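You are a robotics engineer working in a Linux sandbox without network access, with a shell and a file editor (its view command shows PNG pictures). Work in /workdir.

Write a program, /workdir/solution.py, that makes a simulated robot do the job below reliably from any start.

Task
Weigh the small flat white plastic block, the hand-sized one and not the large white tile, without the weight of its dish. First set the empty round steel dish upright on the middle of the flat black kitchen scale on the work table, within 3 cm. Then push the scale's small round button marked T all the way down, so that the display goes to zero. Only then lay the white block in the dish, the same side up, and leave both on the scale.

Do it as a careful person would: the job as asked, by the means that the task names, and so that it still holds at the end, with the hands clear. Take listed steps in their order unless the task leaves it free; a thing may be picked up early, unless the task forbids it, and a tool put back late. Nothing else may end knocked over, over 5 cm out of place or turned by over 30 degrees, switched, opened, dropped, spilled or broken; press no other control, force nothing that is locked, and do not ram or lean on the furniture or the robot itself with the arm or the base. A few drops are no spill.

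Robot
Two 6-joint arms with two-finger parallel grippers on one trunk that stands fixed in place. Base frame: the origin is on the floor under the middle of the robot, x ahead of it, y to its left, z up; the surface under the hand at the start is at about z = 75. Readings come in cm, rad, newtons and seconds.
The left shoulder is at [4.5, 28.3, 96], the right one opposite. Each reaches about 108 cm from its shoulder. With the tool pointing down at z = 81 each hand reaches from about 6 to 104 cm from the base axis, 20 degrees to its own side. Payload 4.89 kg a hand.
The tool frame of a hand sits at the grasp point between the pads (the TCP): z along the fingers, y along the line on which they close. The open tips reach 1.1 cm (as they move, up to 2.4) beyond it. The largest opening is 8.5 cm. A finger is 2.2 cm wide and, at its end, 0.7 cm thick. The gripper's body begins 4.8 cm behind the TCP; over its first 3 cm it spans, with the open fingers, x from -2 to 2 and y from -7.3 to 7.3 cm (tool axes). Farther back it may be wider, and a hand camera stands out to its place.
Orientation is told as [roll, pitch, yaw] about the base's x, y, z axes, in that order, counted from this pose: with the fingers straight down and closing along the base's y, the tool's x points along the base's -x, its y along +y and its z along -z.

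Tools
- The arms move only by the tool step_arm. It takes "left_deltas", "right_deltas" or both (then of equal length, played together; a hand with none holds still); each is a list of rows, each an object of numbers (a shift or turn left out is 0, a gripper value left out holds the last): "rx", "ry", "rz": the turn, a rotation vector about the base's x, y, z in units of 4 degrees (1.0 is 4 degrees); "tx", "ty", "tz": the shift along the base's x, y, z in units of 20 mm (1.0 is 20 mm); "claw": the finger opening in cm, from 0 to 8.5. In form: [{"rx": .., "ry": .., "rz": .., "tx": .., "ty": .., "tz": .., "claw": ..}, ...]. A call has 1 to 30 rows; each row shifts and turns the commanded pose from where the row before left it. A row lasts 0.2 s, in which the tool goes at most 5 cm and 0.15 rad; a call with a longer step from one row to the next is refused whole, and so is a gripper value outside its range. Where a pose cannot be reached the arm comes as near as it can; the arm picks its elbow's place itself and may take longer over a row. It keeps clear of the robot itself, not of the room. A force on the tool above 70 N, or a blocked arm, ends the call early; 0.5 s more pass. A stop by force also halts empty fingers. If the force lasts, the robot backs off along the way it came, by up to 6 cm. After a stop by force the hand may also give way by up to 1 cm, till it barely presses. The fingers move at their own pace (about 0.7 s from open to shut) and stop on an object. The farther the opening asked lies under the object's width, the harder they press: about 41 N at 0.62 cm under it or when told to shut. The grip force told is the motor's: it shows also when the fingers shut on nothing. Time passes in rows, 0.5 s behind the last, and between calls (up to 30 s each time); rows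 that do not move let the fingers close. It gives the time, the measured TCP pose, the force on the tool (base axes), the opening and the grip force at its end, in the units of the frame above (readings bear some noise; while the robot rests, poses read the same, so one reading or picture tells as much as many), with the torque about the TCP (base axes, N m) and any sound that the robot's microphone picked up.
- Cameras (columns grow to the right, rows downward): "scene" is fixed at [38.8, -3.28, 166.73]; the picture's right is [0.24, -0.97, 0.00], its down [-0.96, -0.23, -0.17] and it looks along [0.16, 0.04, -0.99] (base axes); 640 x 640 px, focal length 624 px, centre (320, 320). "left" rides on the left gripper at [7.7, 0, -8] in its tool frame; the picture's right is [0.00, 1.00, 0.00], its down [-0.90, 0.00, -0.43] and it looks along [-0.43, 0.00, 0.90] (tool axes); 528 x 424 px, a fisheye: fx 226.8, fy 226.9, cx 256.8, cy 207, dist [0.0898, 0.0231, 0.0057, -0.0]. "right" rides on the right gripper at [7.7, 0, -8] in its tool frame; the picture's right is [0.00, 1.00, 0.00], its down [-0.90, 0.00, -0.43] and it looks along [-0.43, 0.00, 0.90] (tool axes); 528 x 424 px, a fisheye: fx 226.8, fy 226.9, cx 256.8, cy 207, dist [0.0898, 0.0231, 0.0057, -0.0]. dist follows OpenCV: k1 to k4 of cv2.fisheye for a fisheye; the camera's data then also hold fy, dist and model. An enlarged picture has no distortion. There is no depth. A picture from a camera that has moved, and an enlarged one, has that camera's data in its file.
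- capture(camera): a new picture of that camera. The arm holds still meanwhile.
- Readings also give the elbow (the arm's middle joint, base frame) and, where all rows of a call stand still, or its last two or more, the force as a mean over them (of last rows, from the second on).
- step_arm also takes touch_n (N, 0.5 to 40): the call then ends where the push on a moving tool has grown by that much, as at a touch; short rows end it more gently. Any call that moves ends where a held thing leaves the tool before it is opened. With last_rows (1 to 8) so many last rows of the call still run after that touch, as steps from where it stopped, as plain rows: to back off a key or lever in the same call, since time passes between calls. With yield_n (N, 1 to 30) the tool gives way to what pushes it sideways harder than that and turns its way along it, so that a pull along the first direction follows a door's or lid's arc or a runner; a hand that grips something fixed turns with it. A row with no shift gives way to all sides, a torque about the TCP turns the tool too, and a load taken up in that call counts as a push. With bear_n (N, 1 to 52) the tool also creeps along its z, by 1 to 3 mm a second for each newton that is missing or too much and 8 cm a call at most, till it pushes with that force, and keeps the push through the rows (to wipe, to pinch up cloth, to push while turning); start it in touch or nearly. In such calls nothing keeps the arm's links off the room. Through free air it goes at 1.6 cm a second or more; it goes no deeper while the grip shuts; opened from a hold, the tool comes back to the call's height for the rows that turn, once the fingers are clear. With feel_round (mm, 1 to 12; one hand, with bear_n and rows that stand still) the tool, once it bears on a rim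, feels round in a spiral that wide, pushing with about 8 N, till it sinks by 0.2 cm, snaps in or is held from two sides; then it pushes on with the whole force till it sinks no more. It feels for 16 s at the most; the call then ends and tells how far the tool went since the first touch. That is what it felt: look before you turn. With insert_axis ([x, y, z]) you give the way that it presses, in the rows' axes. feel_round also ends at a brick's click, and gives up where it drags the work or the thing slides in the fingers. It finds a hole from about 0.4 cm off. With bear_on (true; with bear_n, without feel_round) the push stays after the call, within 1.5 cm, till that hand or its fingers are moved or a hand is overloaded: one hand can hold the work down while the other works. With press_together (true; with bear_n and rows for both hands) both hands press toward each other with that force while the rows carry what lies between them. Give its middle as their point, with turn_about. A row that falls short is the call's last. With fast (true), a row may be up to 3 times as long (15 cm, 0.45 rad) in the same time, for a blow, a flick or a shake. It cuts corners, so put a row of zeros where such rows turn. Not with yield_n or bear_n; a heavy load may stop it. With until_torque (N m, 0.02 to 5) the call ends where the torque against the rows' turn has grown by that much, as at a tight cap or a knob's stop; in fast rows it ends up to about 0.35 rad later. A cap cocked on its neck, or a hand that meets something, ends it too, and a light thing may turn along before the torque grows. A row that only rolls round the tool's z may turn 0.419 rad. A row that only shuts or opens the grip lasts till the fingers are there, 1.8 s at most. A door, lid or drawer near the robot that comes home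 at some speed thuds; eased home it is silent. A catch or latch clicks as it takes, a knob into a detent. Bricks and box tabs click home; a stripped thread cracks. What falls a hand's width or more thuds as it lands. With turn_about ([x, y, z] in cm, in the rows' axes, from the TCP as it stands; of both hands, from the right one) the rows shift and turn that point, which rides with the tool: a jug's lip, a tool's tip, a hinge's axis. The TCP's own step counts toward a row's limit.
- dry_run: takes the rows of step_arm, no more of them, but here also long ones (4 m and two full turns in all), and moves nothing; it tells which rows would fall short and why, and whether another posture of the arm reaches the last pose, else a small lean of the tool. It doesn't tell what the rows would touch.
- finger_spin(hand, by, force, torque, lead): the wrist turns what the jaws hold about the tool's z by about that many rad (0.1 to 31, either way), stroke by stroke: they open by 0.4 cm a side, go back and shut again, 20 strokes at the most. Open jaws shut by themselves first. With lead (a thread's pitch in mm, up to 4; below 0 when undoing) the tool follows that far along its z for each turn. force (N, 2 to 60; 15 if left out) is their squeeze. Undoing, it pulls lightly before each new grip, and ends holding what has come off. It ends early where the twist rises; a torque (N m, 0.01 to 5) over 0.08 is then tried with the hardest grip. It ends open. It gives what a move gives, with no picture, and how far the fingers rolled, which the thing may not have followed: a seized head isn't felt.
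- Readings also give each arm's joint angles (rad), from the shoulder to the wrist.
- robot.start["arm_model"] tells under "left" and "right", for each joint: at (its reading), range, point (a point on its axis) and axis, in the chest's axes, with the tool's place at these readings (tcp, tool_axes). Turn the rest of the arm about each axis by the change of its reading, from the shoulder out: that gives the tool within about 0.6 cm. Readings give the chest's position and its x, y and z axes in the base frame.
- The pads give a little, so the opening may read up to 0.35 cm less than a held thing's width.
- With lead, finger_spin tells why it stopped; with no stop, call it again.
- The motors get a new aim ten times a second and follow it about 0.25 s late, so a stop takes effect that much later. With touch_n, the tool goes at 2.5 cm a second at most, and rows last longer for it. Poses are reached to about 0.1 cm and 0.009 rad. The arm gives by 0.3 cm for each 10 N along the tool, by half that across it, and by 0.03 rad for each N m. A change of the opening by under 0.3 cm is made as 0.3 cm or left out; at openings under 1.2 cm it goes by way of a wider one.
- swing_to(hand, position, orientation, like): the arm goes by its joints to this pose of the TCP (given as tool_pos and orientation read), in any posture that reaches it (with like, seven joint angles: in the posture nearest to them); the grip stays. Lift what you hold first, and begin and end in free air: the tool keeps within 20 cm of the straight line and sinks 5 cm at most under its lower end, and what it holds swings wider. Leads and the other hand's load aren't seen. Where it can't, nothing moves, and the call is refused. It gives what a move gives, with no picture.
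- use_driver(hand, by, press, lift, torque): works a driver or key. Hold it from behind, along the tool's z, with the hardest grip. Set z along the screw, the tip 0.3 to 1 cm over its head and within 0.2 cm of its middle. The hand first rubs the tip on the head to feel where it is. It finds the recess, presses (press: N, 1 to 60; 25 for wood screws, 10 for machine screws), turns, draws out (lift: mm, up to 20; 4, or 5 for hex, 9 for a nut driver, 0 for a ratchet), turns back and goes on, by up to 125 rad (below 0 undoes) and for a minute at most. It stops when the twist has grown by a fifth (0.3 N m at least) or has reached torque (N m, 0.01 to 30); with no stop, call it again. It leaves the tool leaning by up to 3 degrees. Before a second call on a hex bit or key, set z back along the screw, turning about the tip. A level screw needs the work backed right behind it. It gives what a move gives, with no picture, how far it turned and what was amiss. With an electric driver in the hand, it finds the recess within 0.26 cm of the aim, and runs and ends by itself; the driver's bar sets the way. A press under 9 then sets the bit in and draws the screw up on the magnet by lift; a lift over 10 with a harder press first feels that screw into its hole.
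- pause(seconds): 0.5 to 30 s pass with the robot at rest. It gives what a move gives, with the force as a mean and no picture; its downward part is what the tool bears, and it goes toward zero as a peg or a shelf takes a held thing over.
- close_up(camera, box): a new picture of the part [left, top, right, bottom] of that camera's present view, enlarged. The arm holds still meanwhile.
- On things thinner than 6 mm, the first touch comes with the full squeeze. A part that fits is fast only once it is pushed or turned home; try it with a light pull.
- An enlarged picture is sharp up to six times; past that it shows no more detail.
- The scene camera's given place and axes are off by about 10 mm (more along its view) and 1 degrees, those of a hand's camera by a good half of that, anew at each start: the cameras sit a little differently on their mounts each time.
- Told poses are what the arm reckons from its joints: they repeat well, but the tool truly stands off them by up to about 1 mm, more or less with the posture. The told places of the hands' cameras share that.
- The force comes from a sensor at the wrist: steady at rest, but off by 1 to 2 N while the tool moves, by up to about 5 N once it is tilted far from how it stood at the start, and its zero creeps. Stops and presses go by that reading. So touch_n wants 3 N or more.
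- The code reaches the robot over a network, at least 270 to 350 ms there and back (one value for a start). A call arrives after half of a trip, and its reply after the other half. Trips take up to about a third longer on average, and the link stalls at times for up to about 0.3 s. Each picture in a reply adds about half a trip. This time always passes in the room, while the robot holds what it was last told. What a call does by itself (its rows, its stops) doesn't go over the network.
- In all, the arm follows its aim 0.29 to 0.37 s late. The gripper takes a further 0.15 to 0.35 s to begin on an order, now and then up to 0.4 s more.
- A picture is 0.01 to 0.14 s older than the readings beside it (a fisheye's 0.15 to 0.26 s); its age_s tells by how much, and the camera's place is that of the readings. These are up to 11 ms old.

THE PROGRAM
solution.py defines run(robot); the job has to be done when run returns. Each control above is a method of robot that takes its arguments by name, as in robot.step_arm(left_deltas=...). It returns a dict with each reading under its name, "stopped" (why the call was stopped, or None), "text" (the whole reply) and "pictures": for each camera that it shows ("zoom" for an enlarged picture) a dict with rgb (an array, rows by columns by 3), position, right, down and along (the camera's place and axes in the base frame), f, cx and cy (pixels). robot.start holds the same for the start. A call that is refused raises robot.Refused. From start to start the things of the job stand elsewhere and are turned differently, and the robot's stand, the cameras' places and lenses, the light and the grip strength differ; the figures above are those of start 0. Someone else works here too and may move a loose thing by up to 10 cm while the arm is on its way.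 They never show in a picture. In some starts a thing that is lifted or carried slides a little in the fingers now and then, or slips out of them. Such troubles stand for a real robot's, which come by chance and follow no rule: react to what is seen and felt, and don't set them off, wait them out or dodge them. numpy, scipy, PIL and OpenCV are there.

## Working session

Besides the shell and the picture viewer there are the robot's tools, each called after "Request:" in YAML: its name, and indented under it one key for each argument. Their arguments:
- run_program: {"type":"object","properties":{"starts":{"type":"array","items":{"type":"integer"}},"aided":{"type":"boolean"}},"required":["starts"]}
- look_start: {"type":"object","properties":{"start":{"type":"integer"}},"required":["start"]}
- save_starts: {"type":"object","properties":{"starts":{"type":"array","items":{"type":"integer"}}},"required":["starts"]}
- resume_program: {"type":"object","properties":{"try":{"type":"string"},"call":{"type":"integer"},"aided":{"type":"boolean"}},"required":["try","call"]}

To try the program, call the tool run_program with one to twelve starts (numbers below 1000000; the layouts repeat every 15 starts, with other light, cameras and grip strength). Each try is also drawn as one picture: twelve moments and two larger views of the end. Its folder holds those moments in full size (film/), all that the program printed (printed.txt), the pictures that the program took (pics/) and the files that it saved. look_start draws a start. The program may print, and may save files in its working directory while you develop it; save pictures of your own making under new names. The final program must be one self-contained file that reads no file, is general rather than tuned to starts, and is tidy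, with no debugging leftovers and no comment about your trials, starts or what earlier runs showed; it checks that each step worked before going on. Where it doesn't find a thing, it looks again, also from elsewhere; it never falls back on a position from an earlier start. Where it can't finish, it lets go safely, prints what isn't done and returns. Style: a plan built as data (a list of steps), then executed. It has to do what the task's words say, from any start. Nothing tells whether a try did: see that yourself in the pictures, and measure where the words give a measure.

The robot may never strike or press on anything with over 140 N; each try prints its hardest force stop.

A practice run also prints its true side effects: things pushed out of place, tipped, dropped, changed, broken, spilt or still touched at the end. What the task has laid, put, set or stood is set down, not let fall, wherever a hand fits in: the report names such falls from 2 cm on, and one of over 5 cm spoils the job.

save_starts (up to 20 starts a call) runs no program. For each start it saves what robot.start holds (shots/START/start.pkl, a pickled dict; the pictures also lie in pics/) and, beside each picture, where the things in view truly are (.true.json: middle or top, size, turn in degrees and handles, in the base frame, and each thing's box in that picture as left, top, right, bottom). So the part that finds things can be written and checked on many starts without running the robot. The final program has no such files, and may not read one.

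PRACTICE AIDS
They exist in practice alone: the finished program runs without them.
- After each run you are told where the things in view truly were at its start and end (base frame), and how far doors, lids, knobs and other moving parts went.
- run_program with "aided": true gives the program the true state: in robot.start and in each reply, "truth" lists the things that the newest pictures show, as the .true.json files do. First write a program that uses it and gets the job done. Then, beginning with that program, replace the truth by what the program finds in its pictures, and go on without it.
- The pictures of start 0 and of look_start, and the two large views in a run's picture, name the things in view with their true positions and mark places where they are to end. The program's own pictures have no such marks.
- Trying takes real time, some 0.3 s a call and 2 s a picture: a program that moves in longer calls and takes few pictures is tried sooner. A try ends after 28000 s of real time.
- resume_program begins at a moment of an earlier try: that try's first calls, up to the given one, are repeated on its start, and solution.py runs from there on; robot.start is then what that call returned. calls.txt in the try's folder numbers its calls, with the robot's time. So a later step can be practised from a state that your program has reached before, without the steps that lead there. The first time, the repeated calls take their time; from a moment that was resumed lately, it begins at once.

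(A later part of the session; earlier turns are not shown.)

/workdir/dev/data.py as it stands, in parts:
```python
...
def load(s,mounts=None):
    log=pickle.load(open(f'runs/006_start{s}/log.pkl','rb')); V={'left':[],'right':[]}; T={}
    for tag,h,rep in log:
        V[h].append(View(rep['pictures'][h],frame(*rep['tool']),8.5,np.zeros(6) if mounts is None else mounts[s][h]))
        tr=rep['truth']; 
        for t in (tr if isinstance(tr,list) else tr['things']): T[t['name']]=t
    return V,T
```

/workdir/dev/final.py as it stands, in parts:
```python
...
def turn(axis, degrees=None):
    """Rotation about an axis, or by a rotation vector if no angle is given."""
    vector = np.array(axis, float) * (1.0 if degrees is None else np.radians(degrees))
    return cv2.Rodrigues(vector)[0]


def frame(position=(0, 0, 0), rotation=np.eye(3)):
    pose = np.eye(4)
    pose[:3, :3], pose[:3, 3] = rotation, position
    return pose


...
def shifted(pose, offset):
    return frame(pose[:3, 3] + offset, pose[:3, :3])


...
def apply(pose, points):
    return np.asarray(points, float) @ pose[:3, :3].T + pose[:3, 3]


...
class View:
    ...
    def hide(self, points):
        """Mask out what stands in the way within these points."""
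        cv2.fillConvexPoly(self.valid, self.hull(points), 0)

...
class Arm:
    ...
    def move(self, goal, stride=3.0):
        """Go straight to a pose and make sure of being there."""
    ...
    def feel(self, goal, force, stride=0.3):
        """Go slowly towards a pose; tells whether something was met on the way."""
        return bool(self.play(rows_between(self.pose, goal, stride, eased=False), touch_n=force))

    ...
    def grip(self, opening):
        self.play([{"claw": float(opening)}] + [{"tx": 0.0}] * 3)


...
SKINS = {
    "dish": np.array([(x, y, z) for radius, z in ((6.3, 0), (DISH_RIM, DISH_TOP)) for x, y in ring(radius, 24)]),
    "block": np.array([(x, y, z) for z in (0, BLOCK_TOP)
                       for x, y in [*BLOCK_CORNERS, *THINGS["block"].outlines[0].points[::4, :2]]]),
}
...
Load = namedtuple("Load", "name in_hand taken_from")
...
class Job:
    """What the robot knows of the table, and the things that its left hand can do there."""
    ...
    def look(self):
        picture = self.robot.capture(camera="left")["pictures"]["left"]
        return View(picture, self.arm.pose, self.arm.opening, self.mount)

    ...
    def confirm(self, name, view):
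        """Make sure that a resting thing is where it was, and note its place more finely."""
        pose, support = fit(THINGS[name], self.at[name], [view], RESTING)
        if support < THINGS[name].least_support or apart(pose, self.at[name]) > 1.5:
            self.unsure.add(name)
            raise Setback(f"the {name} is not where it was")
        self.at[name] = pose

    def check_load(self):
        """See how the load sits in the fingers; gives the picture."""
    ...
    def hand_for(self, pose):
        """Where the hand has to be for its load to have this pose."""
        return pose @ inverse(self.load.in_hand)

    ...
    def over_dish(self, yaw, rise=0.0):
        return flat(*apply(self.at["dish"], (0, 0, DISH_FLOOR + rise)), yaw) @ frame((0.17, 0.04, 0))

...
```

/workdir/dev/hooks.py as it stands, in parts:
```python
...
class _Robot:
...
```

View /workdir/runs/009_start2/film.png

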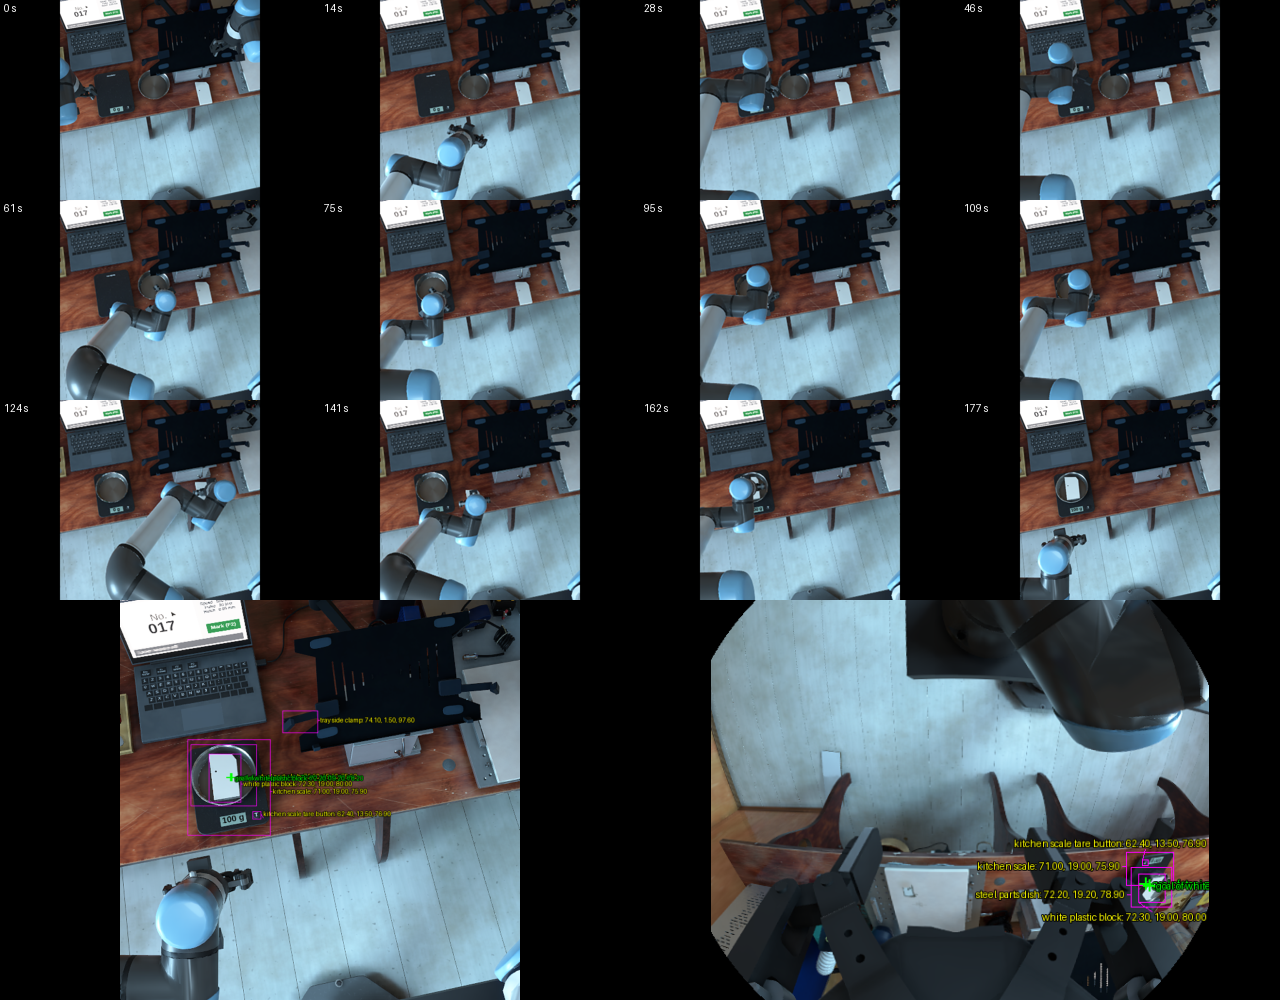

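```bash
cd /workdir && grep -v '^          fit' runs/009_start2/dev.txt | cut -c1-150 | tail -75; ls runs/009_start2 runs/009_start2/film
```

```text
   #33 t78 l 4  3.0 [66.0, 15.83, 80.87] [ 18. -13. -64.] F [-0.1, 0.5, 0.4] w 3.0 
   #34 t80 l 6   [64.68, 16.02, 83.96] [ 18. -13. -64.] F [-0.3, 0.4, 0.3] w 3.0 
STEP look again at what has moved
   #35 t82 l 7   [75.03, 17.25, 91.46] [  0.  -0. -35.] F [-0.5, -0.3, -0.1] w 3.0 
   #36 t84 l 4  8.5 [75.02, 17.25, 91.44] [  0.  -0. -35.] F [-0.7, -0.3, -0.1] w 8.52 
   #37 picture
   #38 t88 l 13   [75.17, 20.41, 91.5] [-0. -0. 30.] F [0.2, -0.4, 0.2] w 8.52 
   #39 picture
      FIND dish [72.34 19.15 76.8 ] y-0 t0.0 ERR [ 0.04  0.05 -0.  ] tilt 0
      FIND scale [71.12 18.97 75.  ] y0 t0.0 ERR [ 0.12 -0.03 -0.  ] tilt 0
STEP push T so that the display shows zero
   #40 t92 l 4  0.0 [75.17, 20.4, 91.5] [-0. -0. 30.] F [0.0, -0.5, 0.3] w 0.0 
   #41 t95 l 8   [62.57, 13.41, 85.42] [0. 0. 0.] F [-0.3, 0.3, 0.3] w 0.0 
   #42 t96 l 2   [62.58, 13.47, 82.48] [0. 0. 0.] F [-0.5, -0.4, 0.4] w 0.0 
   #43 picture
      fit scale 1 [70.95 18.9  75.  ] y0 t0.0 sup 0.97 ERR [-0.05 -0.1  -0.  ] tilt 0
   #44 t98 l 1   [62.33, 13.41, 82.47] [0. 0. 0.] F [0.1, -0.3, 0.5] w 0.0 
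   #45 t103 l 21 {'touch_n': 4.0}  [62.29, 13.41, 79.26] [-0. -0.  0.] F [-0.1, 0.1, 2.5] w 0.0 stopped in row 20 (left hand): the force on the tool c
   #46 t106 l 9 {'bear_n': 15.0}  [62.28, 13.39, 79.19] [-0. -0.  0.] F [-3.5, 1.3, 14.6] w 0.0 
   #47 t108 l 4   [62.4, 13.37, 82.22] [0. 0. 0.] F [-0.6, -0.1, -0.2] w 0.0 
   #48 t109 l 1   [62.36, 13.39, 82.91] [0. 0. 0.] F [-0.2, -0.1, -0.1] w 0.0 
   #49 t111 l 7   [69.92, 19.01, 91.78] [ 0. -0.  0.] F [-0.8, -0.1, -0.3] w 0.0 
   #50 t114 l 4  8.5 [69.92, 19.0, 91.79] [ 0. -0.  0.] F [-0.5, -0.1, -0.1] w 8.52 
   #51 picture
      fit scale 1 [71.05 18.96 75.  ] y0 t0.0 sup 0.83 ERR [ 0.05 -0.04 -0.  ] tilt 0
      fit dish 1 [72.27 19.18 76.8 ] y0 t0.0 sup 0.85 ERR [-0.03  0.08 -0.  ] tilt 0
      ZERO True
STEP lay the block in the dish
   #52 t117 l 4  8.0 [69.92, 19.0, 91.79] [ 0. -0.  0.] F [-1.0, -0.2, -0.4] w 8.04 
   #53 t118 l 3   [64.94, 18.94, 93.77] [ 0. -0.  0.] F [0.3, -0.1, 0.2] w 8.04 
   #54 t124 l 22   [60.9, -22.72, 83.6] [  0. -20.  -3.] F [-0.5, 0.8, 0.8] w 8.04 
   #55 t125 l 2   [61.0, -22.78, 80.51] [  0. -20.  -3.] F [-0.1, 0.4, 0.9] w 8.0 
   #56 picture
      fit block 1 [ 63.05 -23.13  75.  ] y-93 t0.0 sup 0.96 ERR [-0.05  0.07 -0.  ] tilt 0 dyaw -0.3
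   #57 t127 l 1   [61.04, -23.08, 80.51] [  0. -20.  -3.] F [-0.8, 0.7, 0.3] w 8.0 
   #58 t129 l 7 {'touch_n': 6.0}  [62.26, -23.07, 77.38] [  0. -20.  -3.] F [-0.4, 0.5, 0.8] w 8.04 
   #59 t132 l 4  5.0 [62.25, -23.07, 77.38] [  0. -20.  -3.] F [-1.0, 1.1, 0.9] w 6.12 
   #60 t133 l 4   [62.27, -23.05, 79.39] [  0. -20.  -3.] F [-0.5, 0.7, -0.7] w 6.12 
   #61 picture
      fit block 1 [ 63.28 -23.09  76.72] y-93 t1.1 sup 0.98 ERR [ 0.18 -0.   -0.28] tilt 0 dyaw 0.1
      fit block 1 [ 63.36 -23.17  77.45] y-94 t9.1 sup 0.66 ERR [ 0.14 -0.06  0.44] tilt 0 dyaw -0.8
      fit block 1 [ 63.27 -23.09  76.73] y-93 t1.1 sup 0.98 ERR [ 0.17 -0.   -0.27] tilt 0 dyaw 0.1
      fit block 1 [ 63.36 -23.17  77.46] y-94 t9.4 sup 0.66 ERR [ 0.15 -0.06  0.45] tilt 0 dyaw -1.0
      fit block 1 [ 62.26 -23.03  75.67] y-92 t20.1 sup 0.62 ERR [-0.6   0.07 -1.38] tilt 0 dyaw 1.0
   #62 t136 l 5   [57.27, -23.04, 81.41] [  0. -20.  -3.] F [-0.2, 0.5, -1.0] w 6.12 
   #63 t141 l 21   [62.09, 1.24, 79.63] [ -1. -21.  -3.] F [-0.4, 0.4, -0.6] w 6.12 
   #64 t144 l 6   [62.11, 1.22, 86.72] [ -1. -21.  -3.] F [-0.3, 0.4, -0.6] w 6.12 
   #65 t148 l 17   [71.32, 19.1, 84.92] [ -1. -21.  -3.] F [-0.6, 0.2, -0.8] w 6.12 
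   #66 picture
      fit block 1 [72.35 19.02 82.24] y-93 t0.1 sup 0.98 ERR [ 0.15  0.02 -0.26] tilt 1 dyaw -0.1
      fit block 1 [72.35 19.02 82.23] y-93 t0.1 sup 0.98 ERR [ 0.15  0.01 -0.27] tilt 1 dyaw -0.1
      fit block 1 [72.34 19.02 82.24] y-93 t0.1 sup 0.98 ERR [ 0.14  0.02 -0.26] tilt 1 dyaw -0.1
      fit block 1 [72.36 18.85 83.52] y-96 t17.1 sup 0.80 ERR [-0.03 -0.09  0.99] tilt 1 dyaw -3.3
      fit block 1 [71.75 19.04 81.26] y-93 t15.1 sup 0.67 ERR [-0.27  0.03 -1.27] tilt 1 dyaw 0.1
      fit dish 1 [72.34 19.13 76.8 ] y0 t0.0 sup 0.91 ERR [ 0.04  0.03 -0.  ] tilt 0
   #67 t153 l 27 {'touch_n': 4.0}  [71.37, 19.09, 81.84] [ -1. -21.  -3.] F [0.9, -0.4, -0.5] w 6.12 stopped in row 18 (left hand): the force on the t
   #68 t156 l 9 {'bear_n': 7.0}  [71.41, 19.05, 81.66] [ -1. -21.  -3.] F [-2.1, -2.1, 6.6] w 6.12 
   #69 t158 l 4  7.4 [71.41, 19.06, 81.66] [ -1. -21.  -3.] F [-0.6, 0.5, 0.4] w 7.44 
   #70 t161 l 6   [70.26, 19.25, 84.53] [ -1. -20.  -3.] F [-0.3, 0.3, 0.2] w 7.48 
   #71 t162 l 1   [70.21, 19.13, 84.84] [ -1. -21.  -3.] F [-0.6, 0.8, 0.1] w 7.48 
STEP look again at what has moved
   #72 t164 l 8   [74.8, 17.47, 91.87] [ -0.   0. -35.] F [-0.4, 0.0, 0.0] w 7.48 
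   #73 t167 l 4  8.5 [74.79, 17.49, 91.86] [ -0.   0. -35.] F [-0.5, -0.3, 0.0] w 8.52 
   #74 picture
   #75 t171 l 13   [74.96, 20.56, 91.81] [ 0.  0. 30.] F [-0.5, 0.0, 0.4] w 8.52 
   #76 picture
      FIND block [72.28 19.02 79.04] y-93 t0.6 ERR [-0.02  0.01 -0.26] tilt 1 dyaw -0.3
      FIND dish [72.3  19.18 76.8 ] y-0 t0.0 ERR [ 0.1  -0.02 -0.  ] tilt 0
      FIND scale [71.09 18.98 75.  ] y0 t0.0 ERR [ 0.09 -0.02 -0.  ] tilt 0
STEP take the hand clear
   #77 t176 l 17   [43.99, 22.03, 101.98] [  0. -20.   0.] F [0.1, 0.2, 0.5] w 8.52 
   #78 picture
      fit scale 1 [70.8  18.96 75.  ] y-0 t0.0 sup 0.84 ERR [-0.2  -0.04 -0.  ] tilt 0
      fit dish 1 [71.85 19.24 76.8 ] y0 t0.0 sup 0.70 ERR [-0.35  0.04 -0.  ] tilt 0
      fit block 1 [72.29 19.08 79.04] y-93 t0.6 sup 0.95 ERR [-0.01  0.08 -0.26] tilt 1 dyaw 0.1
runs/009_start2:
calls.txt
dev.txt
film
film.png
log.pkl
pics
printed.txt
solution.py

runs/009_start2/film:
00_0s.png
01_14s.png
02_28s.png
03_46s.png
04_61s.png
05_75s.png
06_95s.png
07_109s.png
08_124s.png
09_141s.png
10_162s.png
11_177s.png
```

```bash
cd /workdir && ls shots/0/pics; python3 - <<'E'
import json
t=json.load(open('shots/0/pics/000_scene.true.json'))
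th = t if isinstance(t,list) else t.get('things',t)
print([k for k in t] if isinstance(t,dict) else '')
for x in th:
    if any(k in x['name'] for k in ('block','dish','scale','goal')): print(x)
if isinstance(t,dict):
    for k in t:
        if k!='things': print(k,t[k])
E
for s in 0 1 2 3 4 5 6 7; do echo == $s; grep -v '^          fit' runs/009_start$s/dev.txt | cut -c1-150 | grep -B1 -A1 "bear_n': 7"; grep "FIND block" runs/009_start$s/dev.txt | tail -1; done
```

```text
000_left.json
000_left.png
000_left.true.json
000_right.json
000_right.png
000_right.true.json
000_scene.json
000_scene.png
000_scene.true.json
['time_s', 'things']
{'name': 'steel parts dish', 'centre': [61.6, -6.7, 77.1], 'size': [15.0, 14.6, 4.2], 'yaw': 178.0, 'tilt': 0, 'foot_top_z': [75.0, 79.2], 'box': [329, 220, 435, 322]}
{'name': 'kitchen scale pan', 'top': [67.8, 14.0, 76.8], 'size': [14.6, 14.0], 'yaw': -90.0}
{'name': 'kitchen scale tare button', 'centre': [57.4, 8.5, 76.9], 'handles': [[57.4, 8.5, 77.1]], 'moves': 'slides', 'axis': [0.0, 0.0, -1.0], 'now': -0.0, 'shut_open': [0.0, 0.2], 'box': [266, 272, 279, 284]}
{'name': 'white plastic block', 'centre': [57.6, -25.3, 75.7], 'size': [6.5, 11.6, 1.4], 'yaw': 10.0, 'tilt': 0, 'foot_top_z': [75.0, 76.4], 'box': [458, 307, 541, 356]}
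{'name': 'dish', 'top': [61.6, -6.7, 76.4], 'size': [9.4, 9.4], 'yaw': 178.0}
{'name': 'kitchen scale', 'centre': [66.0, 14.0, 75.9], 'size': [17.0, 22.0, 1.8], 'yaw': -90.0, 'tilt': 0, 'foot_top_z': [75.0, 76.8], 'box': [179, 138, 321, 296]}
time_s 0.0
== 0
   #98 t228 l 27 {'touch_n': 4.0}  [65.62, 14.57, 81.42] [ -1. -20.  -5.] F [-0.2, 0.8, 0.5] w 6.16 stopped in row 21 (left hand): the force on the to
   #99 t230 l 9 {'bear_n': 7.0}  [65.63, 14.57, 81.38] [ -1. -20.  -5.] F [-2.0, 0.8, 5.8] w 6.16 
   #100 t233 l 4  7.4 [65.63, 14.57, 81.37] [ -1. -20.  -5.] F [-0.2, 0.6, 0.4] w 7.49 
      FIND block [67.29 14.41 78.88] y84 t2.0 ERR [ 0.07  0.01 -0.12] tilt 1 dyaw 0.0
== 1
   #74 t170 l 27 {'touch_n': 4.0}  [72.14, 24.51, 81.43] [-0. -9. -1.] F [-0.6, -0.8, 0.9] w 6.12 stopped in row 19 (left hand): the force on the tool
   #75 t173 l 9 {'bear_n': 7.0}  [72.14, 24.51, 81.42] [ -0. -10.  -1.] F [-1.7, -0.6, 7.2] w 6.12 
   #76 t176 l 4  7.4 [72.14, 24.51, 81.43] [ -0. -10.  -1.] F [-0.5, -0.9, 0.7] w 7.45 
      FIND block [72.25 24.53 79.17] y88 t1.0 ERR [-0.06  0.03 -0.03] tilt 1 dyaw -0.0
== 2
   #67 t153 l 27 {'touch_n': 4.0}  [71.37, 19.09, 81.84] [ -1. -21.  -3.] F [0.9, -0.4, -0.5] w 6.12 stopped in row 18 (left hand): the force on the t
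   #68 t156 l 9 {'bear_n': 7.0}  [71.41, 19.05, 81.66] [ -1. -21.  -3.] F [-2.1, -2.1, 6.6] w 6.12 
   #69 t158 l 4  7.4 [71.41, 19.06, 81.66] [ -1. -21.  -3.] F [-0.6, 0.5, 0.4] w 7.44 
      FIND block [72.28 19.02 79.04] y-93 t0.6 ERR [-0.02  0.01 -0.26] tilt 1 dyaw -0.3
== 3
   #86 t203 l 27 {'touch_n': 4.0}  [66.45, 13.83, 81.94] [ -1. -20.  -0.] F [0.1, 0.8, -2.3] w 6.12 stopped in row 17 (left hand): the force on the to
   #87 t206 l 9 {'bear_n': 7.0}  [66.53, 13.8, 81.71] [ -1. -21.  -0.] F [-4.5, 0.4, 5.5] w 6.12 
   #88 t209 l 4  7.4 [66.53, 13.8, 81.71] [ -1. -21.  -0.] F [0.2, 0.2, -1.5] w 7.45 
      FIND block [67.31 13.96 79.11] y-90 t1.0 ERR [-0.09  0.25 -0.19] tilt 1 dyaw 0.5
== 4
   #65 t148 l 26 {'touch_n': 4.0}  [66.02, 18.82, 81.9] [ -1. -20.  -2.] F [0.6, -0.8, -0.7] w 6.1 stopped in row 18 (left hand): the force on the too
   #66 t151 l 9 {'bear_n': 7.0}  [66.03, 18.79, 81.89] [ -1. -20.  -2.] F [-3.6, -0.4, 5.0] w 6.1 
   #67 t153 l 4  7.4 [66.03, 18.8, 81.89] [ -1. -20.  -2.] F [0.4, -0.7, -0.7] w 7.4 
      FIND block [67.18 18.78 79.22] y-93 t3.0 ERR [-0.33 -0.06 -0.08] tilt 1 dyaw -0.1
== 5
   #59 t142 l 27 {'touch_n': 4.0}  [67.46, 19.39, 81.48] [ -1. -10.  -5.] F [-0.2, 0.1, -0.2] w 6.12 stopped in row 18 (left hand): the force on the t
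   #60 t145 l 9 {'bear_n': 7.0}  [67.47, 19.38, 81.48] [ -1. -10.  -5.] F [-1.4, 0.7, 5.8] w 6.12 
   #61 t148 l 4  7.4 [67.47, 19.38, 81.48] [ -1. -10.  -5.] F [-0.2, 0.2, -0.7] w 7.45 
      FIND block [67.58 19.19 79.2 ] y85 t1.6 ERR [ 0.16 -0.1   0.  ] tilt 1 dyaw -0.4
== 6
   #92 t211 l 27 {'touch_n': 4.0}  [69.38, 18.95, 81.6] [ 0. 21. -9.] F [-1.0, -1.5, 0.0] w 6.08 stopped in row 20 (left hand): the force on the tool 
   #93 t214 l 9 {'bear_n': 7.0}  [69.36, 19.0, 81.44] [ 0. 21. -9.] F [0.5, -0.9, 7.4] w 6.08 
   #94 t217 l 4  7.4 [69.36, 19.01, 81.45] [ 0. 21. -9.] F [-0.3, -1.7, 0.5] w 7.44 
      FIND block [67.62 19.15 78.78] y81 t0.5 ERR [ 0.01 -0.15 -0.32] tilt 1 dyaw 0.3
== 7
   #75 t172 l 27 {'touch_n': 4.0}  [70.55, 24.13, 81.73] [ -1. -20.  -9.] F [-0.6, 0.8, 0.6] w 6.07 stopped in row 20 (left hand): the force on the to
   #76 t175 l 9 {'bear_n': 7.0}  [70.56, 24.1, 81.72] [ -1. -20.  -9.] F [-3.7, 2.2, 4.0] w 6.07 
   #77 t178 l 4  7.4 [70.56, 24.1, 81.72] [ -1. -20.  -9.] F [-1.1, 0.6, -0.1] w 7.39 
      FIND block [72.64 23.96 79.1 ] y-99 t3.8 ERR [ 0.03  0.11 -0.21] tilt 1 dyaw 0.1
```

```bash
cd /workdir && cat dev/lv.py; ls runs/009_start2/pics | head -30
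```

```text
import pickle,sys
exec(open('dev/final.py').read())
np.set_printoptions(precision=2,suppress=True,linewidth=200)
NAMES={'scale': 'kitchen scale', 'dish': 'steel parts dish', 'block': 'white plastic block'}
def entries(run): return pickle.load(open(f'runs/{run}/log.pkl','rb'))['log']
def view(e,mount=None): return View(e['pic'],e['pose'],e['opening'],e['mount'] if mount is None else mount)
def draw(v,poses,k=1.3,label=''):
    im=(255*(v.rgb/255)**0.8*(0.6+0.4*v.valid[...,None]))[:,:,::-1].astype(np.uint8); im=cv2.resize(im,None,fx=k,fy=k,interpolation=cv2.INTER_CUBIC)
    for n,p in poses.items():
        if n in THINGS:
            for o in THINGS[n].outlines:
                for q in v.project(apply(p,o.points)): cv2.circle(im,tuple(int(x) for x in (q+.5)*k),1,(0,255,0),-1)
    cv2.putText(im,label,(5,20),0,0.7,(0,255,255),2); return im
def sheet(ims,cols=3):
    while len(ims)%cols: ims.append(np.zeros_like(ims[0]))
    cv2.imwrite('dev/v.png',np.vstack([np.hstack(ims[i:i+cols]) for i in range(0,len(ims),cols)]))
if __name__=='__main__':
    L=entries(sys.argv[1]); ims=[]
    for e in L:
        if str(e['n']) in sys.argv[2:]:
            at=dict(e['at'])
            if e['load']: at[e['load'][0]]=e['pose']@e['load'][1]
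            ims.append(draw(view(e),at,label=str(e['n'])))
    sheet(ims)
000_left.json
000_left.png
000_right.json
000_right.png
000_scene.json
000_scene.png
006_left.json
006_left.png
009_left.json
009_left.png
011_left.json
011_left.png
014_left.json
014_left.png
018_left.json
018_left.png
020_left.json
020_left.png
023_left.json
023_left.png
029_left.json
029_left.png
035_left.json
035_left.png
039_left.json
039_left.png
048_left.json
048_left.png
051_left.json
051_left.png
```

```bash
cd /workdir && python3 - <<'E'
import cv2
im=cv2.imread('start0/pics/000_scene.png'); print(im.shape)
a=cv2.resize(im[170:340,200:640],None,fx=3,fy=3,interpolation=cv2.INTER_CUBIC)
f=cv2.imread('runs/009_start2/film.png')
b=cv2.resize(f[730:850,180:460],None,fx=4.714,fy=4.714,interpolation=cv2.INTER_CUBIC)
import numpy as np
w=min(a.shape[1],b.shape[1])
cv2.imwrite('dev/v.png',np.vstack([a[:,:w],b[:,:w]]))
E
```

```text
(640, 640, 3)
```

View /workdir/dev/v.png

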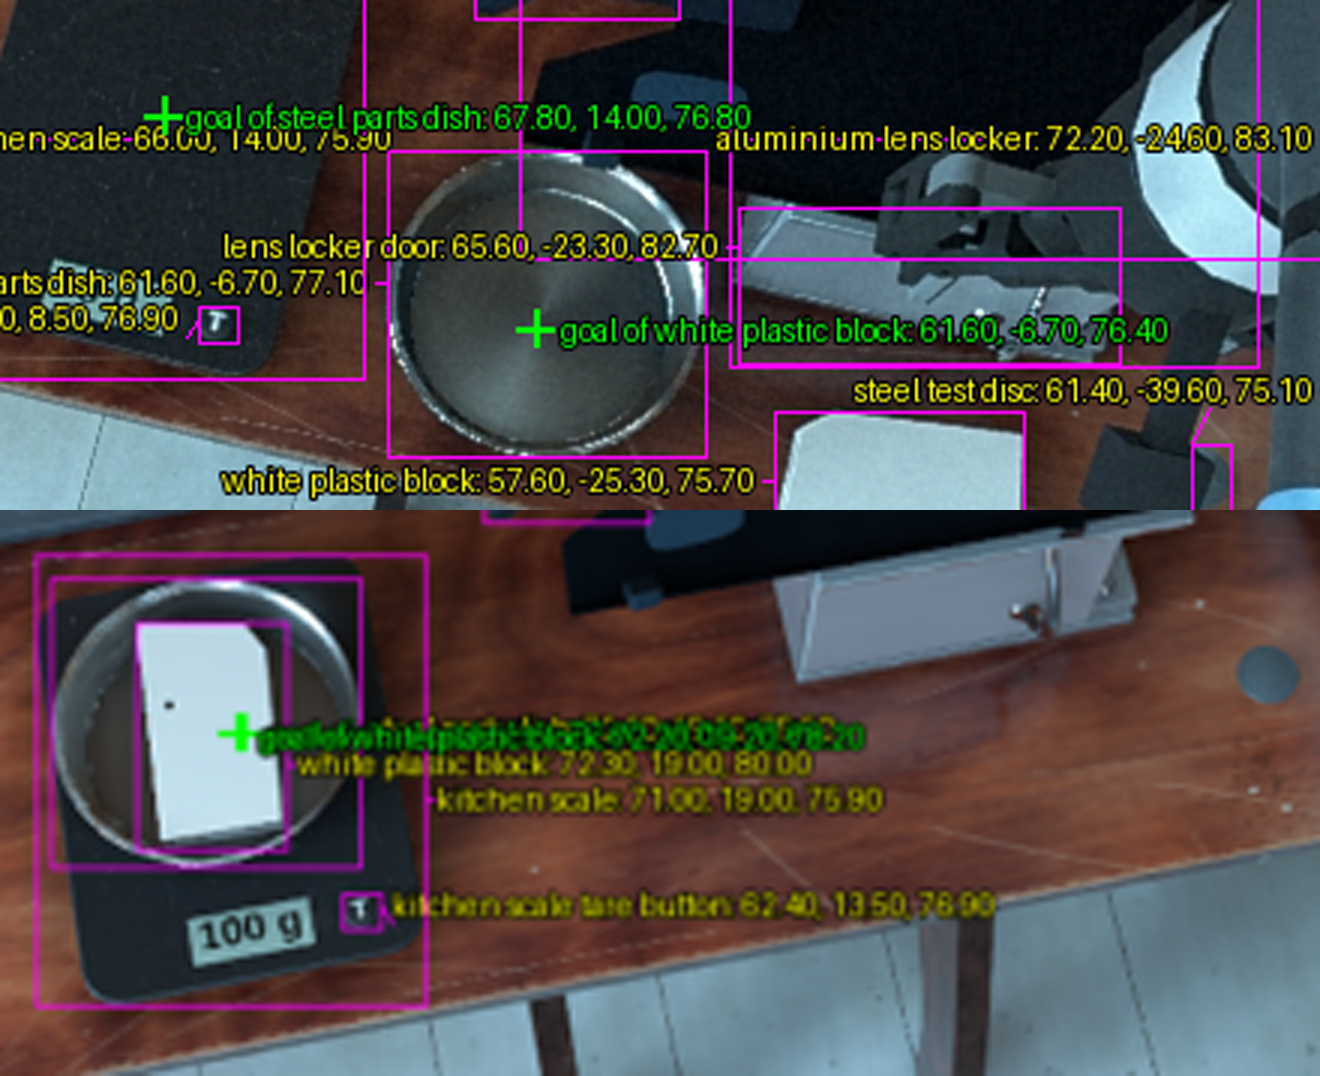

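```bash
cd /workdir && cat > dev/x1.py <<'E'

def run(robot):
    old = pickle.load(open('/workdir/runs/009_start2/log.pkl', 'rb'))
    R = _Robot(robot); st = dict(old['start']); st.update(robot.start); R.start = st
    job = Job(R); e = [e for e in old['log'] if e['n'] == 66][0]
    job.at, job.mount, job.load = dict(e['at']), e['mount'], Load(*e['load'])
    for spin, tx, ty in EXPS:
        view = job.check_load()
        view.hide(apply(job.at["block"], SKINS["block"] * [1.08, 1.05, 1]))
        job.confirm("dish", view)
        pose = job.over_dish(-93 + spin) @ frame(rotation=turn(X, tx) @ turn(Y, ty))
        job.arm.move(job.hand_for(shifted(pose, 4.3 * Z)), 1.5)
        job.arm.move(job.hand_for(shifted(pose, 2.3 * Z)), 1.0)
        job.arm.feel(job.hand_for(shifted(pose, -0.5 * Z)), 4.0, 0.2)
        z0 = (job.arm.pose @ job.load.in_hand)[2, 3]
        job.arm.grip(7.4)
        job.look()
        b, d = _TR['white plastic block'], _TR['steel parts dish']
        print(spin, tx, ty, 'touch %.2f' % z0, 'block', b['centre'], 'tilt', b['tilt'], b['foot_top_z'], 'rel yaw', b['yaw'] - d['yaw'], 'dish', d['centre'], d['tilt'])
        job.arm.grip(5.0)
        job.arm.move(shifted(job.arm.pose, 3.2 * Z), 1.0)
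EXPS = [(s, 0, 0) for s in range(-60, 61, 10)] + [(0, 5, 0), (0, -5, 0), (0, 9, 0), (0, -9, 0)]
E
cat dev/final.py dev/hooks.py dev/x1.py > solution.py; sed -n 60,70p runs/009_start2/calls.txt | cut -c1-150
```

```text
60 133.4 s step_arm
61 133.8 s capture
62 136.0 s step_arm
63 141.2 s step_arm
64 143.5 s step_arm
65 147.8 s step_arm
66 148.2 s capture
67 152.8 s step_arm
68 155.6 s step_arm
69 158.4 s step_arm
70 160.6 s step_arm
```

Request:
resume_program:
  try: "009_start2"
  call: 66
  aided: true

```text
start 2: the program crashed; ended at 361 s after 122 calls; force stops 0; side effects: white block is still touched; picture: runs/010_start2/film.png
truly, at the start (base frame, cm): steel parts dish middle [70.7, -0.3, 77.1], turned 83.0 degrees; kitchen scale pan top [72.8, 19.0, 76.8], turned -90.0 degrees; kitchen scale tare button middle [62.4, 13.5, 76.9], slid to -0.0 (shut 0.0, open 0.2); white plastic block middle [63.1, -23.2, 75.7], turned -90.0 degrees; dish top [70.7, -0.3, 76.4], turned 83.0 degrees; tray side clamp middle [74.0, -39.1, 97.6], slid to 0.0 (shut 0.0, open 6.4); laptop tray middle [78.2, -18.8, 98.5], turned to -0.0 degrees (shut 0.0, open 40.0); lens locker door middle [70.6, -18.3, 82.7], turned to 0.0 degrees (shut 0.0, open 100.0); kitchen scale middle [71.0, 19.0, 75.9], turned -90.0 degrees; aluminium lens locker middle [77.2, -19.6, 83.1], turned -90.0 degrees; steel test disc middle [66.4, -34.6, 75.1], turned -70.0 degrees; stop screw middle [63.7, -42.8, 77.9], turned -90.0 degrees; tray side clamp middle [74.1, 1.5, 97.6], slid to 0.0 (shut 0.0, open 6.4); coiled motor lead middle [89.2, -32.3, 77.3], turned -90.0 degrees; white backing tile middle [74.2, -54.4, 78.0], turned -90.0 degrees; steel tag middle [87.7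, 45.1, 75.5], turned -73.0 degrees
truly, at the end (base frame, cm): steel parts dish middle [71.8, 18.8, 78.9], turned 84.0 degrees; kitchen scale pan top [72.8, 19.0, 76.8], turned -90.0 degrees; kitchen scale tare button middle [62.4, 13.5, 76.9], slid to -0.0 (shut 0.0, open 0.2); white plastic block middle [71.6, 18.6, 82.9], turned -92.0 degrees; dish top [71.8, 18.8, 78.2], turned 84.0 degrees; kitchen scale middle [71.0, 19.0, 75.9], turned -90.0 degrees; tray side clamp middle [74.1, 1.5, 97.6], slid to 0.0 (shut 0.0, open 6.4); laptop middle [97.0, 22.5, 75.9], turned -90.0 degrees; steel tag middle [87.7, 45.1, 75.5], turned -73.0 degrees; next design key middle [105.0, 23.0, 76.7], slid to -0.0 (shut 0.0, open 0.2); lens locker door middle [70.6, -18.3, 82.7], turned to 0.0 degrees (shut 0.0, open 100.0); laser data plug middle [103.0, 5.7, 75.9], turned 91.0 degrees; mark key middle [105.0, 27.0, 76.7], slid to -0.0 (shut 0.0, open 0.2); spare lens middle [77.5, -18.1, 78.8], turned -90.0 degrees; frame key middle [105.0, 31.0, 76.7], slid to -0.0 (shut 0.0, open 0.2); steel tag middle [87.7, 51.7, 75.5], turned -84.0 degrees
truly, parts that move: kitchen scale tare button slides from 0 (shut) to 2 (open) mm: -0 at the start, -0 to 2 on the way, -0 at the end; tray side clamp slides from 0 (shut) to 64 (open) mm: 0 at the start, 0 to 0 on the way, 0 at the end; laptop tray turns from 0 (shut) to 40 (open) degrees: -0 at the start, -0 to -0 on the way, -0 at the end; lens locker door turns from 0 (shut) to 100 (open) degrees: 0 at the start, 0 to 0 on the way, 0 at the end; next design key slides from 0 (shut) to 2 (open) mm: -0 at the start, -0 to -0 on the way, -0 at the end; mark key slides from 0 (shut) to 2 (open) mm: -0 at the start, -0 to -0 on the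 way, -0 at the end; frame key slides from 0 (shut) to 2 (open) mm: -0 at the start, -0 to -0 on the way, -0 at the end; laptop lid turns from 0 (shut) to 120 (open) degrees: 106 at the start, 106 to 106 on the way, 106 at the end
-60 0 0 touch 79.02 block [72.2, 19.1, 80.0] tilt 1 [79.2, 80.7] rel yaw -237.0 dish [72.3, 19.2, 78.9] 0
-50 0 0 touch 79.00 block [72.1, 19.0, 79.9] tilt 0 [79.2, 80.7] rel yaw -226.0 dish [72.2, 19.2, 78.9] 0
-40 0 0 touch 78.78 block [72.2, 19.0, 79.7] tilt 1 [79.0, 80.5] rel yaw -216.0 dish [72.2, 19.2, 78.9] 0
-30 0 0 touch 79.09 block [72.2, 19.0, 80.0] tilt 1 [79.3, 80.8] rel yaw -207.0 dish [72.2, 19.2, 78.9] 0
-20 0 0 touch 78.78 block [72.2, 18.9, 79.7] tilt 0 [79.0, 80.5] rel yaw -195.0 dish [72.2, 19.2, 78.9] 0
-10 0 0 touch 79.01 block [72.3, 19.0, 80.0] tilt 1 [79.2, 80.7] rel yaw -185.0 dish [72.2, 19.2, 78.9] 0
0 0 0 touch 79.03 block [72.3, 18.9, 80.0] tilt 1 [79.2, 80.7] rel yaw -175.0 dish [72.2, 19.2, 78.9] 0
10 0 0 touch 78.69 block [72.4, 19.0, 79.7] tilt 1 [78.9, 80.4] rel yaw -165.0 dish [72.2, 19.2, 78.9] 0
20 0 0 touch 79.08 block [72.3, 19.0, 80.0] tilt 1 [79.3, 80.8] rel yaw -155.0 dish [72.2, 19.1, 78.9] 0
30 0 0 touch 78.90 block [72.3, 18.9, 79.8] tilt 1 [78.9, 80.6] rel yaw -144.0 dish [72.1, 19.1, 78.9] 0
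40 0 0 touch 78.95 block [72.2, 18.9, 79.9] tilt 1 [79.1, 80.7] rel yaw -135.0 dish [72.1, 19.0, 78.9] 0
50 0 0 touch 79.06 block [72.2, 18.8, 80.0] tilt 2 [79.1, 80.8] rel yaw -124.0 dish [72.1, 19.0, 78.9] 0
60 0 0 touch 78.72 block [72.1, 18.7, 79.7] tilt 2 [78.8, 80.6] rel yaw -117.0 dish [71.9, 18.9, 78.9] 0
0 5 0 touch 80.39 block [70.7, 18.8, 80.3] tilt 15 [78.1, 82.5] rel yaw -180.0 dish [71.9, 18.7, 78.9] 0
0 -5 0 touch 79.10 block [71.6, 18.6, 79.8] tilt 10 [78.0, 81.5] rel yaw -176.0 dish [71.8, 18.7, 78.9] 0
Traceback (most recent call last):
  File "solution.py", line 1145, in run
    view = job.check_load()
  File "solution.py", line 820, in check_load
    raise Setback(f"the {name} does not sit in the fingers as it should")
<run_path>.Setback: the block does not sit in the fingers as it should
```

```bash
cd /workdir && tail -52 runs/010_start2/dev.txt | cut -c1-150
```

```text
   #94 picture
   #95 t314 l 4  5.0 [70.99, 17.53, 82.06] [ -2. -23.  47.] F [0.5, 0.0, 1.6] w 6.12 
   #96 t316 l 5   [70.98, 17.56, 85.2] [ -2. -23.  47.] F [0.1, 0.4, -0.5] w 6.12 
   #97 picture
      fit block 1 [72.38 18.95 82.11] y-42 t1.4 sup 0.87 ERR [ 0.19  0.17 -0.29] tilt 2 dyaw 0.2
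      fit block 1 [72.73 18.88 82.91] y-47 t11.0 sup 0.59 ERR [0.4  0.04 0.49] tilt 2 dyaw -4.7
      fit block 1 [71.57 18.1  82.92] y-37 t6.3 sup 0.79 ERR [-0.57 -0.66  0.52] tilt 2 dyaw 5.6
      fit block 1 [72.59 19.14 83.  ] y-44 t12.2 sup 0.50 ERR [0.27 0.24 0.58] tilt 2 dyaw -1.3
      fit block 1 [72.16 18.23 82.06] y-42 t19.0 sup 0.34 ERR [ 0.12 -0.41 -0.38] tilt 2 dyaw 1.2
      fit dish 1 [72.13 18.89 76.78] y0 t0.0 sup 0.85 ERR [ 0.03 -0.11 -0.02] tilt 0
   #98 t318 l 4   [71.11, 17.13, 85.31] [ -2. -24.  56.] F [0.4, 0.4, -0.2] w 6.12 
   #99 t320 l 4   [71.12, 17.14, 83.24] [ -2. -24.  56.] F [0.5, 0.4, 0.5] w 6.12 
   #100 t323 l 14 {'touch_n': 4.0}  [71.11, 17.26, 81.76] [ -2. -24.  56.] F [-0.1, 1.1, 1.9] w 6.12 stopped in row 10 (left hand): the force on the t
   #101 t325 l 4  7.4 [71.09, 17.18, 81.78] [ -1. -24.  56.] F [0.1, 0.8, 1.4] w 7.44 
   #102 picture
   #103 t328 l 4  5.0 [71.07, 17.18, 81.78] [ -1. -24.  56.] F [-0.6, 0.8, 1.6] w 6.12 
   #104 t330 l 5   [71.08, 17.18, 84.95] [ -1. -24.  56.] F [0.3, 0.2, -0.3] w 6.12 
   #105 picture
      fit block 1 [72.74 19.53 82.  ] y-32 t6.6 sup 0.97 ERR [ 0.6   0.88 -0.1 ] tilt 1 dyaw 1.0
      fit block 1 [72.62 18.8  82.6 ] y-37 t9.0 sup 0.61 ERR [0.33 0.04 0.49] tilt 1 dyaw -4.5
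      fit block 1 [72.51 18.78 82.42] y-26 t9.4 sup 0.66 ERR [0.4  0.14 0.31] tilt 1 dyaw 6.6
      fit block 1 [71.91 19.6  82.85] y-25 t12.3 sup 0.51 ERR [-0.43  0.85  0.74] tilt 1 dyaw 7.4
      fit block 1 [72.28 18.07 81.8 ] y-32 t18.6 sup 0.32 ERR [ 0.21 -0.45 -0.33] tilt 1 dyaw 0.6
      fit dish 1 [71.97 18.78 76.78] y0 t0.0 sup 0.85 ERR [ 0.07 -0.12 -0.02] tilt 0
   #106 t336 l 24   [68.63, 19.03, 84.6] [ -3. -35.  -5.] F [0.2, 0.7, -0.4] w 6.12 
   #107 t338 l 4   [68.64, 19.04, 82.77] [ -4. -35.  -4.] F [1.5, 0.5, 4.7] w 6.08 
   #108 t339 l 1   [68.75, 19.06, 82.75] [ -3. -35.  -5.] F [2.9, -1.4, 9.4] w 6.08 
   #109 t341 l 15 {'touch_n': 4.0}  [68.79, 19.09, 82.7] [ -3. -35.  -5.] F [0.8, 0.8, 1.8] w 6.08 stopped in row 3 (left hand): the force on the tool
   #110 t343 l 4  7.4 [68.67, 19.13, 82.71] [ -3. -35.  -5.] F [-0.2, 0.9, 1.0] w 7.4 
   #111 picture
   #112 t345 l 4  5.0 [68.67, 19.14, 82.72] [ -3. -35.  -5.] F [0.3, 1.0, 1.5] w 6.08 
   #113 t347 l 5   [68.68, 19.12, 85.91] [ -3. -35.  -5.] F [-0.3, 0.7, -0.6] w 6.08 
   #114 picture
      fit block 1 [72.24 19.2  83.42] y-105 t2.7 sup 0.61 ERR [1.55 0.43 0.62] tilt 15 dyaw -8.0
      fit block 1 [72.62 19.07 83.96] y-103 t7.5 sup 0.52 ERR [1.84 0.32 1.16] tilt 15 dyaw -6.8
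      fit block 1 [72.01 19.61 83.5 ] y-102 t2.3 sup 0.55 ERR [1.32 0.83 0.7 ] tilt 15 dyaw -4.9
      fit block 1 [72.89 18.59 85.39] y-101 t26.4 sup 0.40 ERR [ 1.88 -0.14  2.52] tilt 15 dyaw -4.0
      fit block 1 [71.02 18.72 82.49] y-95 t15.0 sup 0.98 ERR [ 0.5  -0.1  -0.33] tilt 15 dyaw 1.4
      fit dish 1 [71.92 18.76 76.78] y0 t0.0 sup 0.79 ERR [ 0.02  0.06 -0.02] tilt 0
   #115 t350 l 4   [69.02, 18.94, 85.15] [ -4. -45.  -2.] F [0.0, 1.0, -0.1] w 6.08 
   #116 t351 l 3   [69.03, 18.94, 83.23] [ -4. -45.  -2.] F [0.1, 1.0, 0.3] w 6.08 
   #117 t354 l 15 {'touch_n': 4.0}  [69.14, 18.86, 82.05] [ -3. -45.  -2.] F [2.8, 0.1, 2.0] w 6.08 stopped in row 9 (left hand): the force on the too
   #118 t356 l 4  7.4 [69.0, 18.9, 82.05] [ -4. -45.  -2.] F [0.2, 0.9, 1.3] w 7.4 
   #119 picture
   #120 t359 l 4  5.0 [68.99, 18.89, 82.07] [ -4. -45.  -2.] F [-0.6, 0.5, 2.1] w 6.08 
   #121 t361 l 5   [69.0, 18.89, 85.25] [ -4. -45.  -2.] F [0.2, 1.2, -0.1] w 6.08 
   #122 picture
      fit block 1 [71.98 18.1  82.31] y-81 t7.8 sup 0.26 ERR [ 0.47 -0.54  0.11] tilt 10 dyaw 13.4
      fit block 1 [72.87 19.43 82.85] y-102 t1.3 sup 0.35 ERR [1.27 0.85 0.65] tilt 10 dyaw -7.4
      fit block 1 [71.74 18.48 82.94] y-93 t14.4 sup 0.35 ERR [ 0.31 -0.15  0.72] tilt 10 dyaw 1.9
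      fit block 1 [72.86 19.51 83.49] y-101 t18.9 sup 0.46 ERR [1.04 0.95 1.26] tilt 10 dyaw -6.1
      fit block 1 [70.64 17.8  81.8 ] y-105 t27.3 sup 0.47 ERR [-0.64 -0.87 -0.48] tilt 10 dyaw -10.3
```

```bash
cd /workdir && python3 dev/lv.py 010_start2 97 105 114 122 1 9
```

```text
Traceback (most recent call last):
  File "/workdir/dev/lv.py", line 18, in <module>
    L=entries(sys.argv[1]); ims=[]
  File "/workdir/dev/lv.py", line 5, in entries
    def entries(run): return pickle.load(open(f'runs/{run}/log.pkl','rb'))['log']
                                         ~~~~^^^^^^^^^^^^^^^^^^^^^^^^^^^^
FileNotFoundError: [Errno 2] No such file or directory: 'runs/010_start2/log.pkl'
```

View /workdir/dev/v.png

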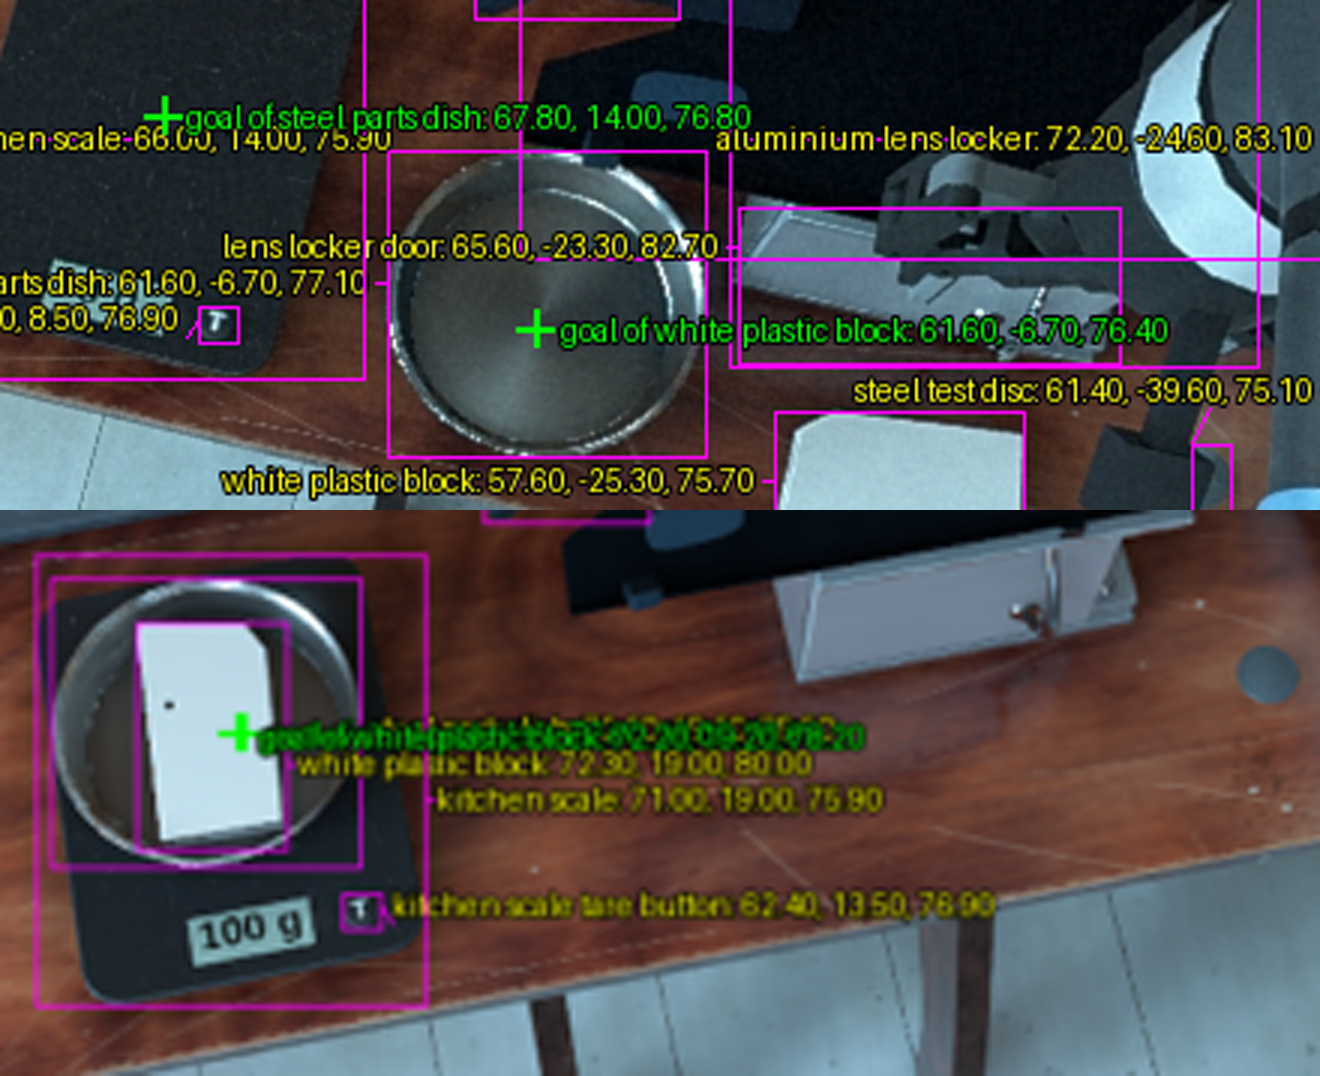

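```bash
cd /workdir && ls runs/010_start2/pics | tr '\n' ' '; python3 - <<'E'
import cv2, numpy as np, glob
fs=sorted(glob.glob('runs/010_start2/pics/*_left.png'))
sel=[fs[i] for i in (-25,-7,-5,-4,-3,-1)]
print(sel)
ims=[cv2.imread(f) for f in sel]
cv2.imwrite('dev/v.png',np.vstack([np.hstack(ims[:3]),np.hstack(ims[3:])]))
E
```

```text
086_left.json 086_left.png 087_left.json 087_left.png 094_left.json 094_left.png 097_left.json 097_left.png 103_left.json 103_left.png 107_left.json 107_left.png 113_left.json 113_left.png 116_left.json 116_left.png 122_left.json 122_left.png 125_left.json 125_left.png 131_left.json 131_left.png 134_left.json 134_left.png 140_left.json 140_left.png 143_left.json 143_left.png 149_left.json 149_left.png 153_left.json 153_left.png 158_left.json 158_left.png 162_left.json 162_left.png 167_left.json 167_left.png 170_left.json 170_left.png 176_left.json 176_left.png 179_left.json 179_left.png 185_left.json 185_left.png 188_left.json 188_left.png 194_left.json 194_left.png 197_left.json 197_left.png 202_left.json 202_left.png 206_left.json 206_left.png 213_left.json 213_left.png 216_left.json 216_left.png 221_left.json 221_left.png 225_left.json 225_left.png ['runs/010_start2/pics/116_left.png', 'runs/010_start2/pics/197_left.png', 'runs/010_start2/pics/206_left.png', 'runs/010_start2/pics/213_left.png', 'runs/010_start2/pics/216_left.png', 'runs/010_start2/pics/225_left.png']
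```

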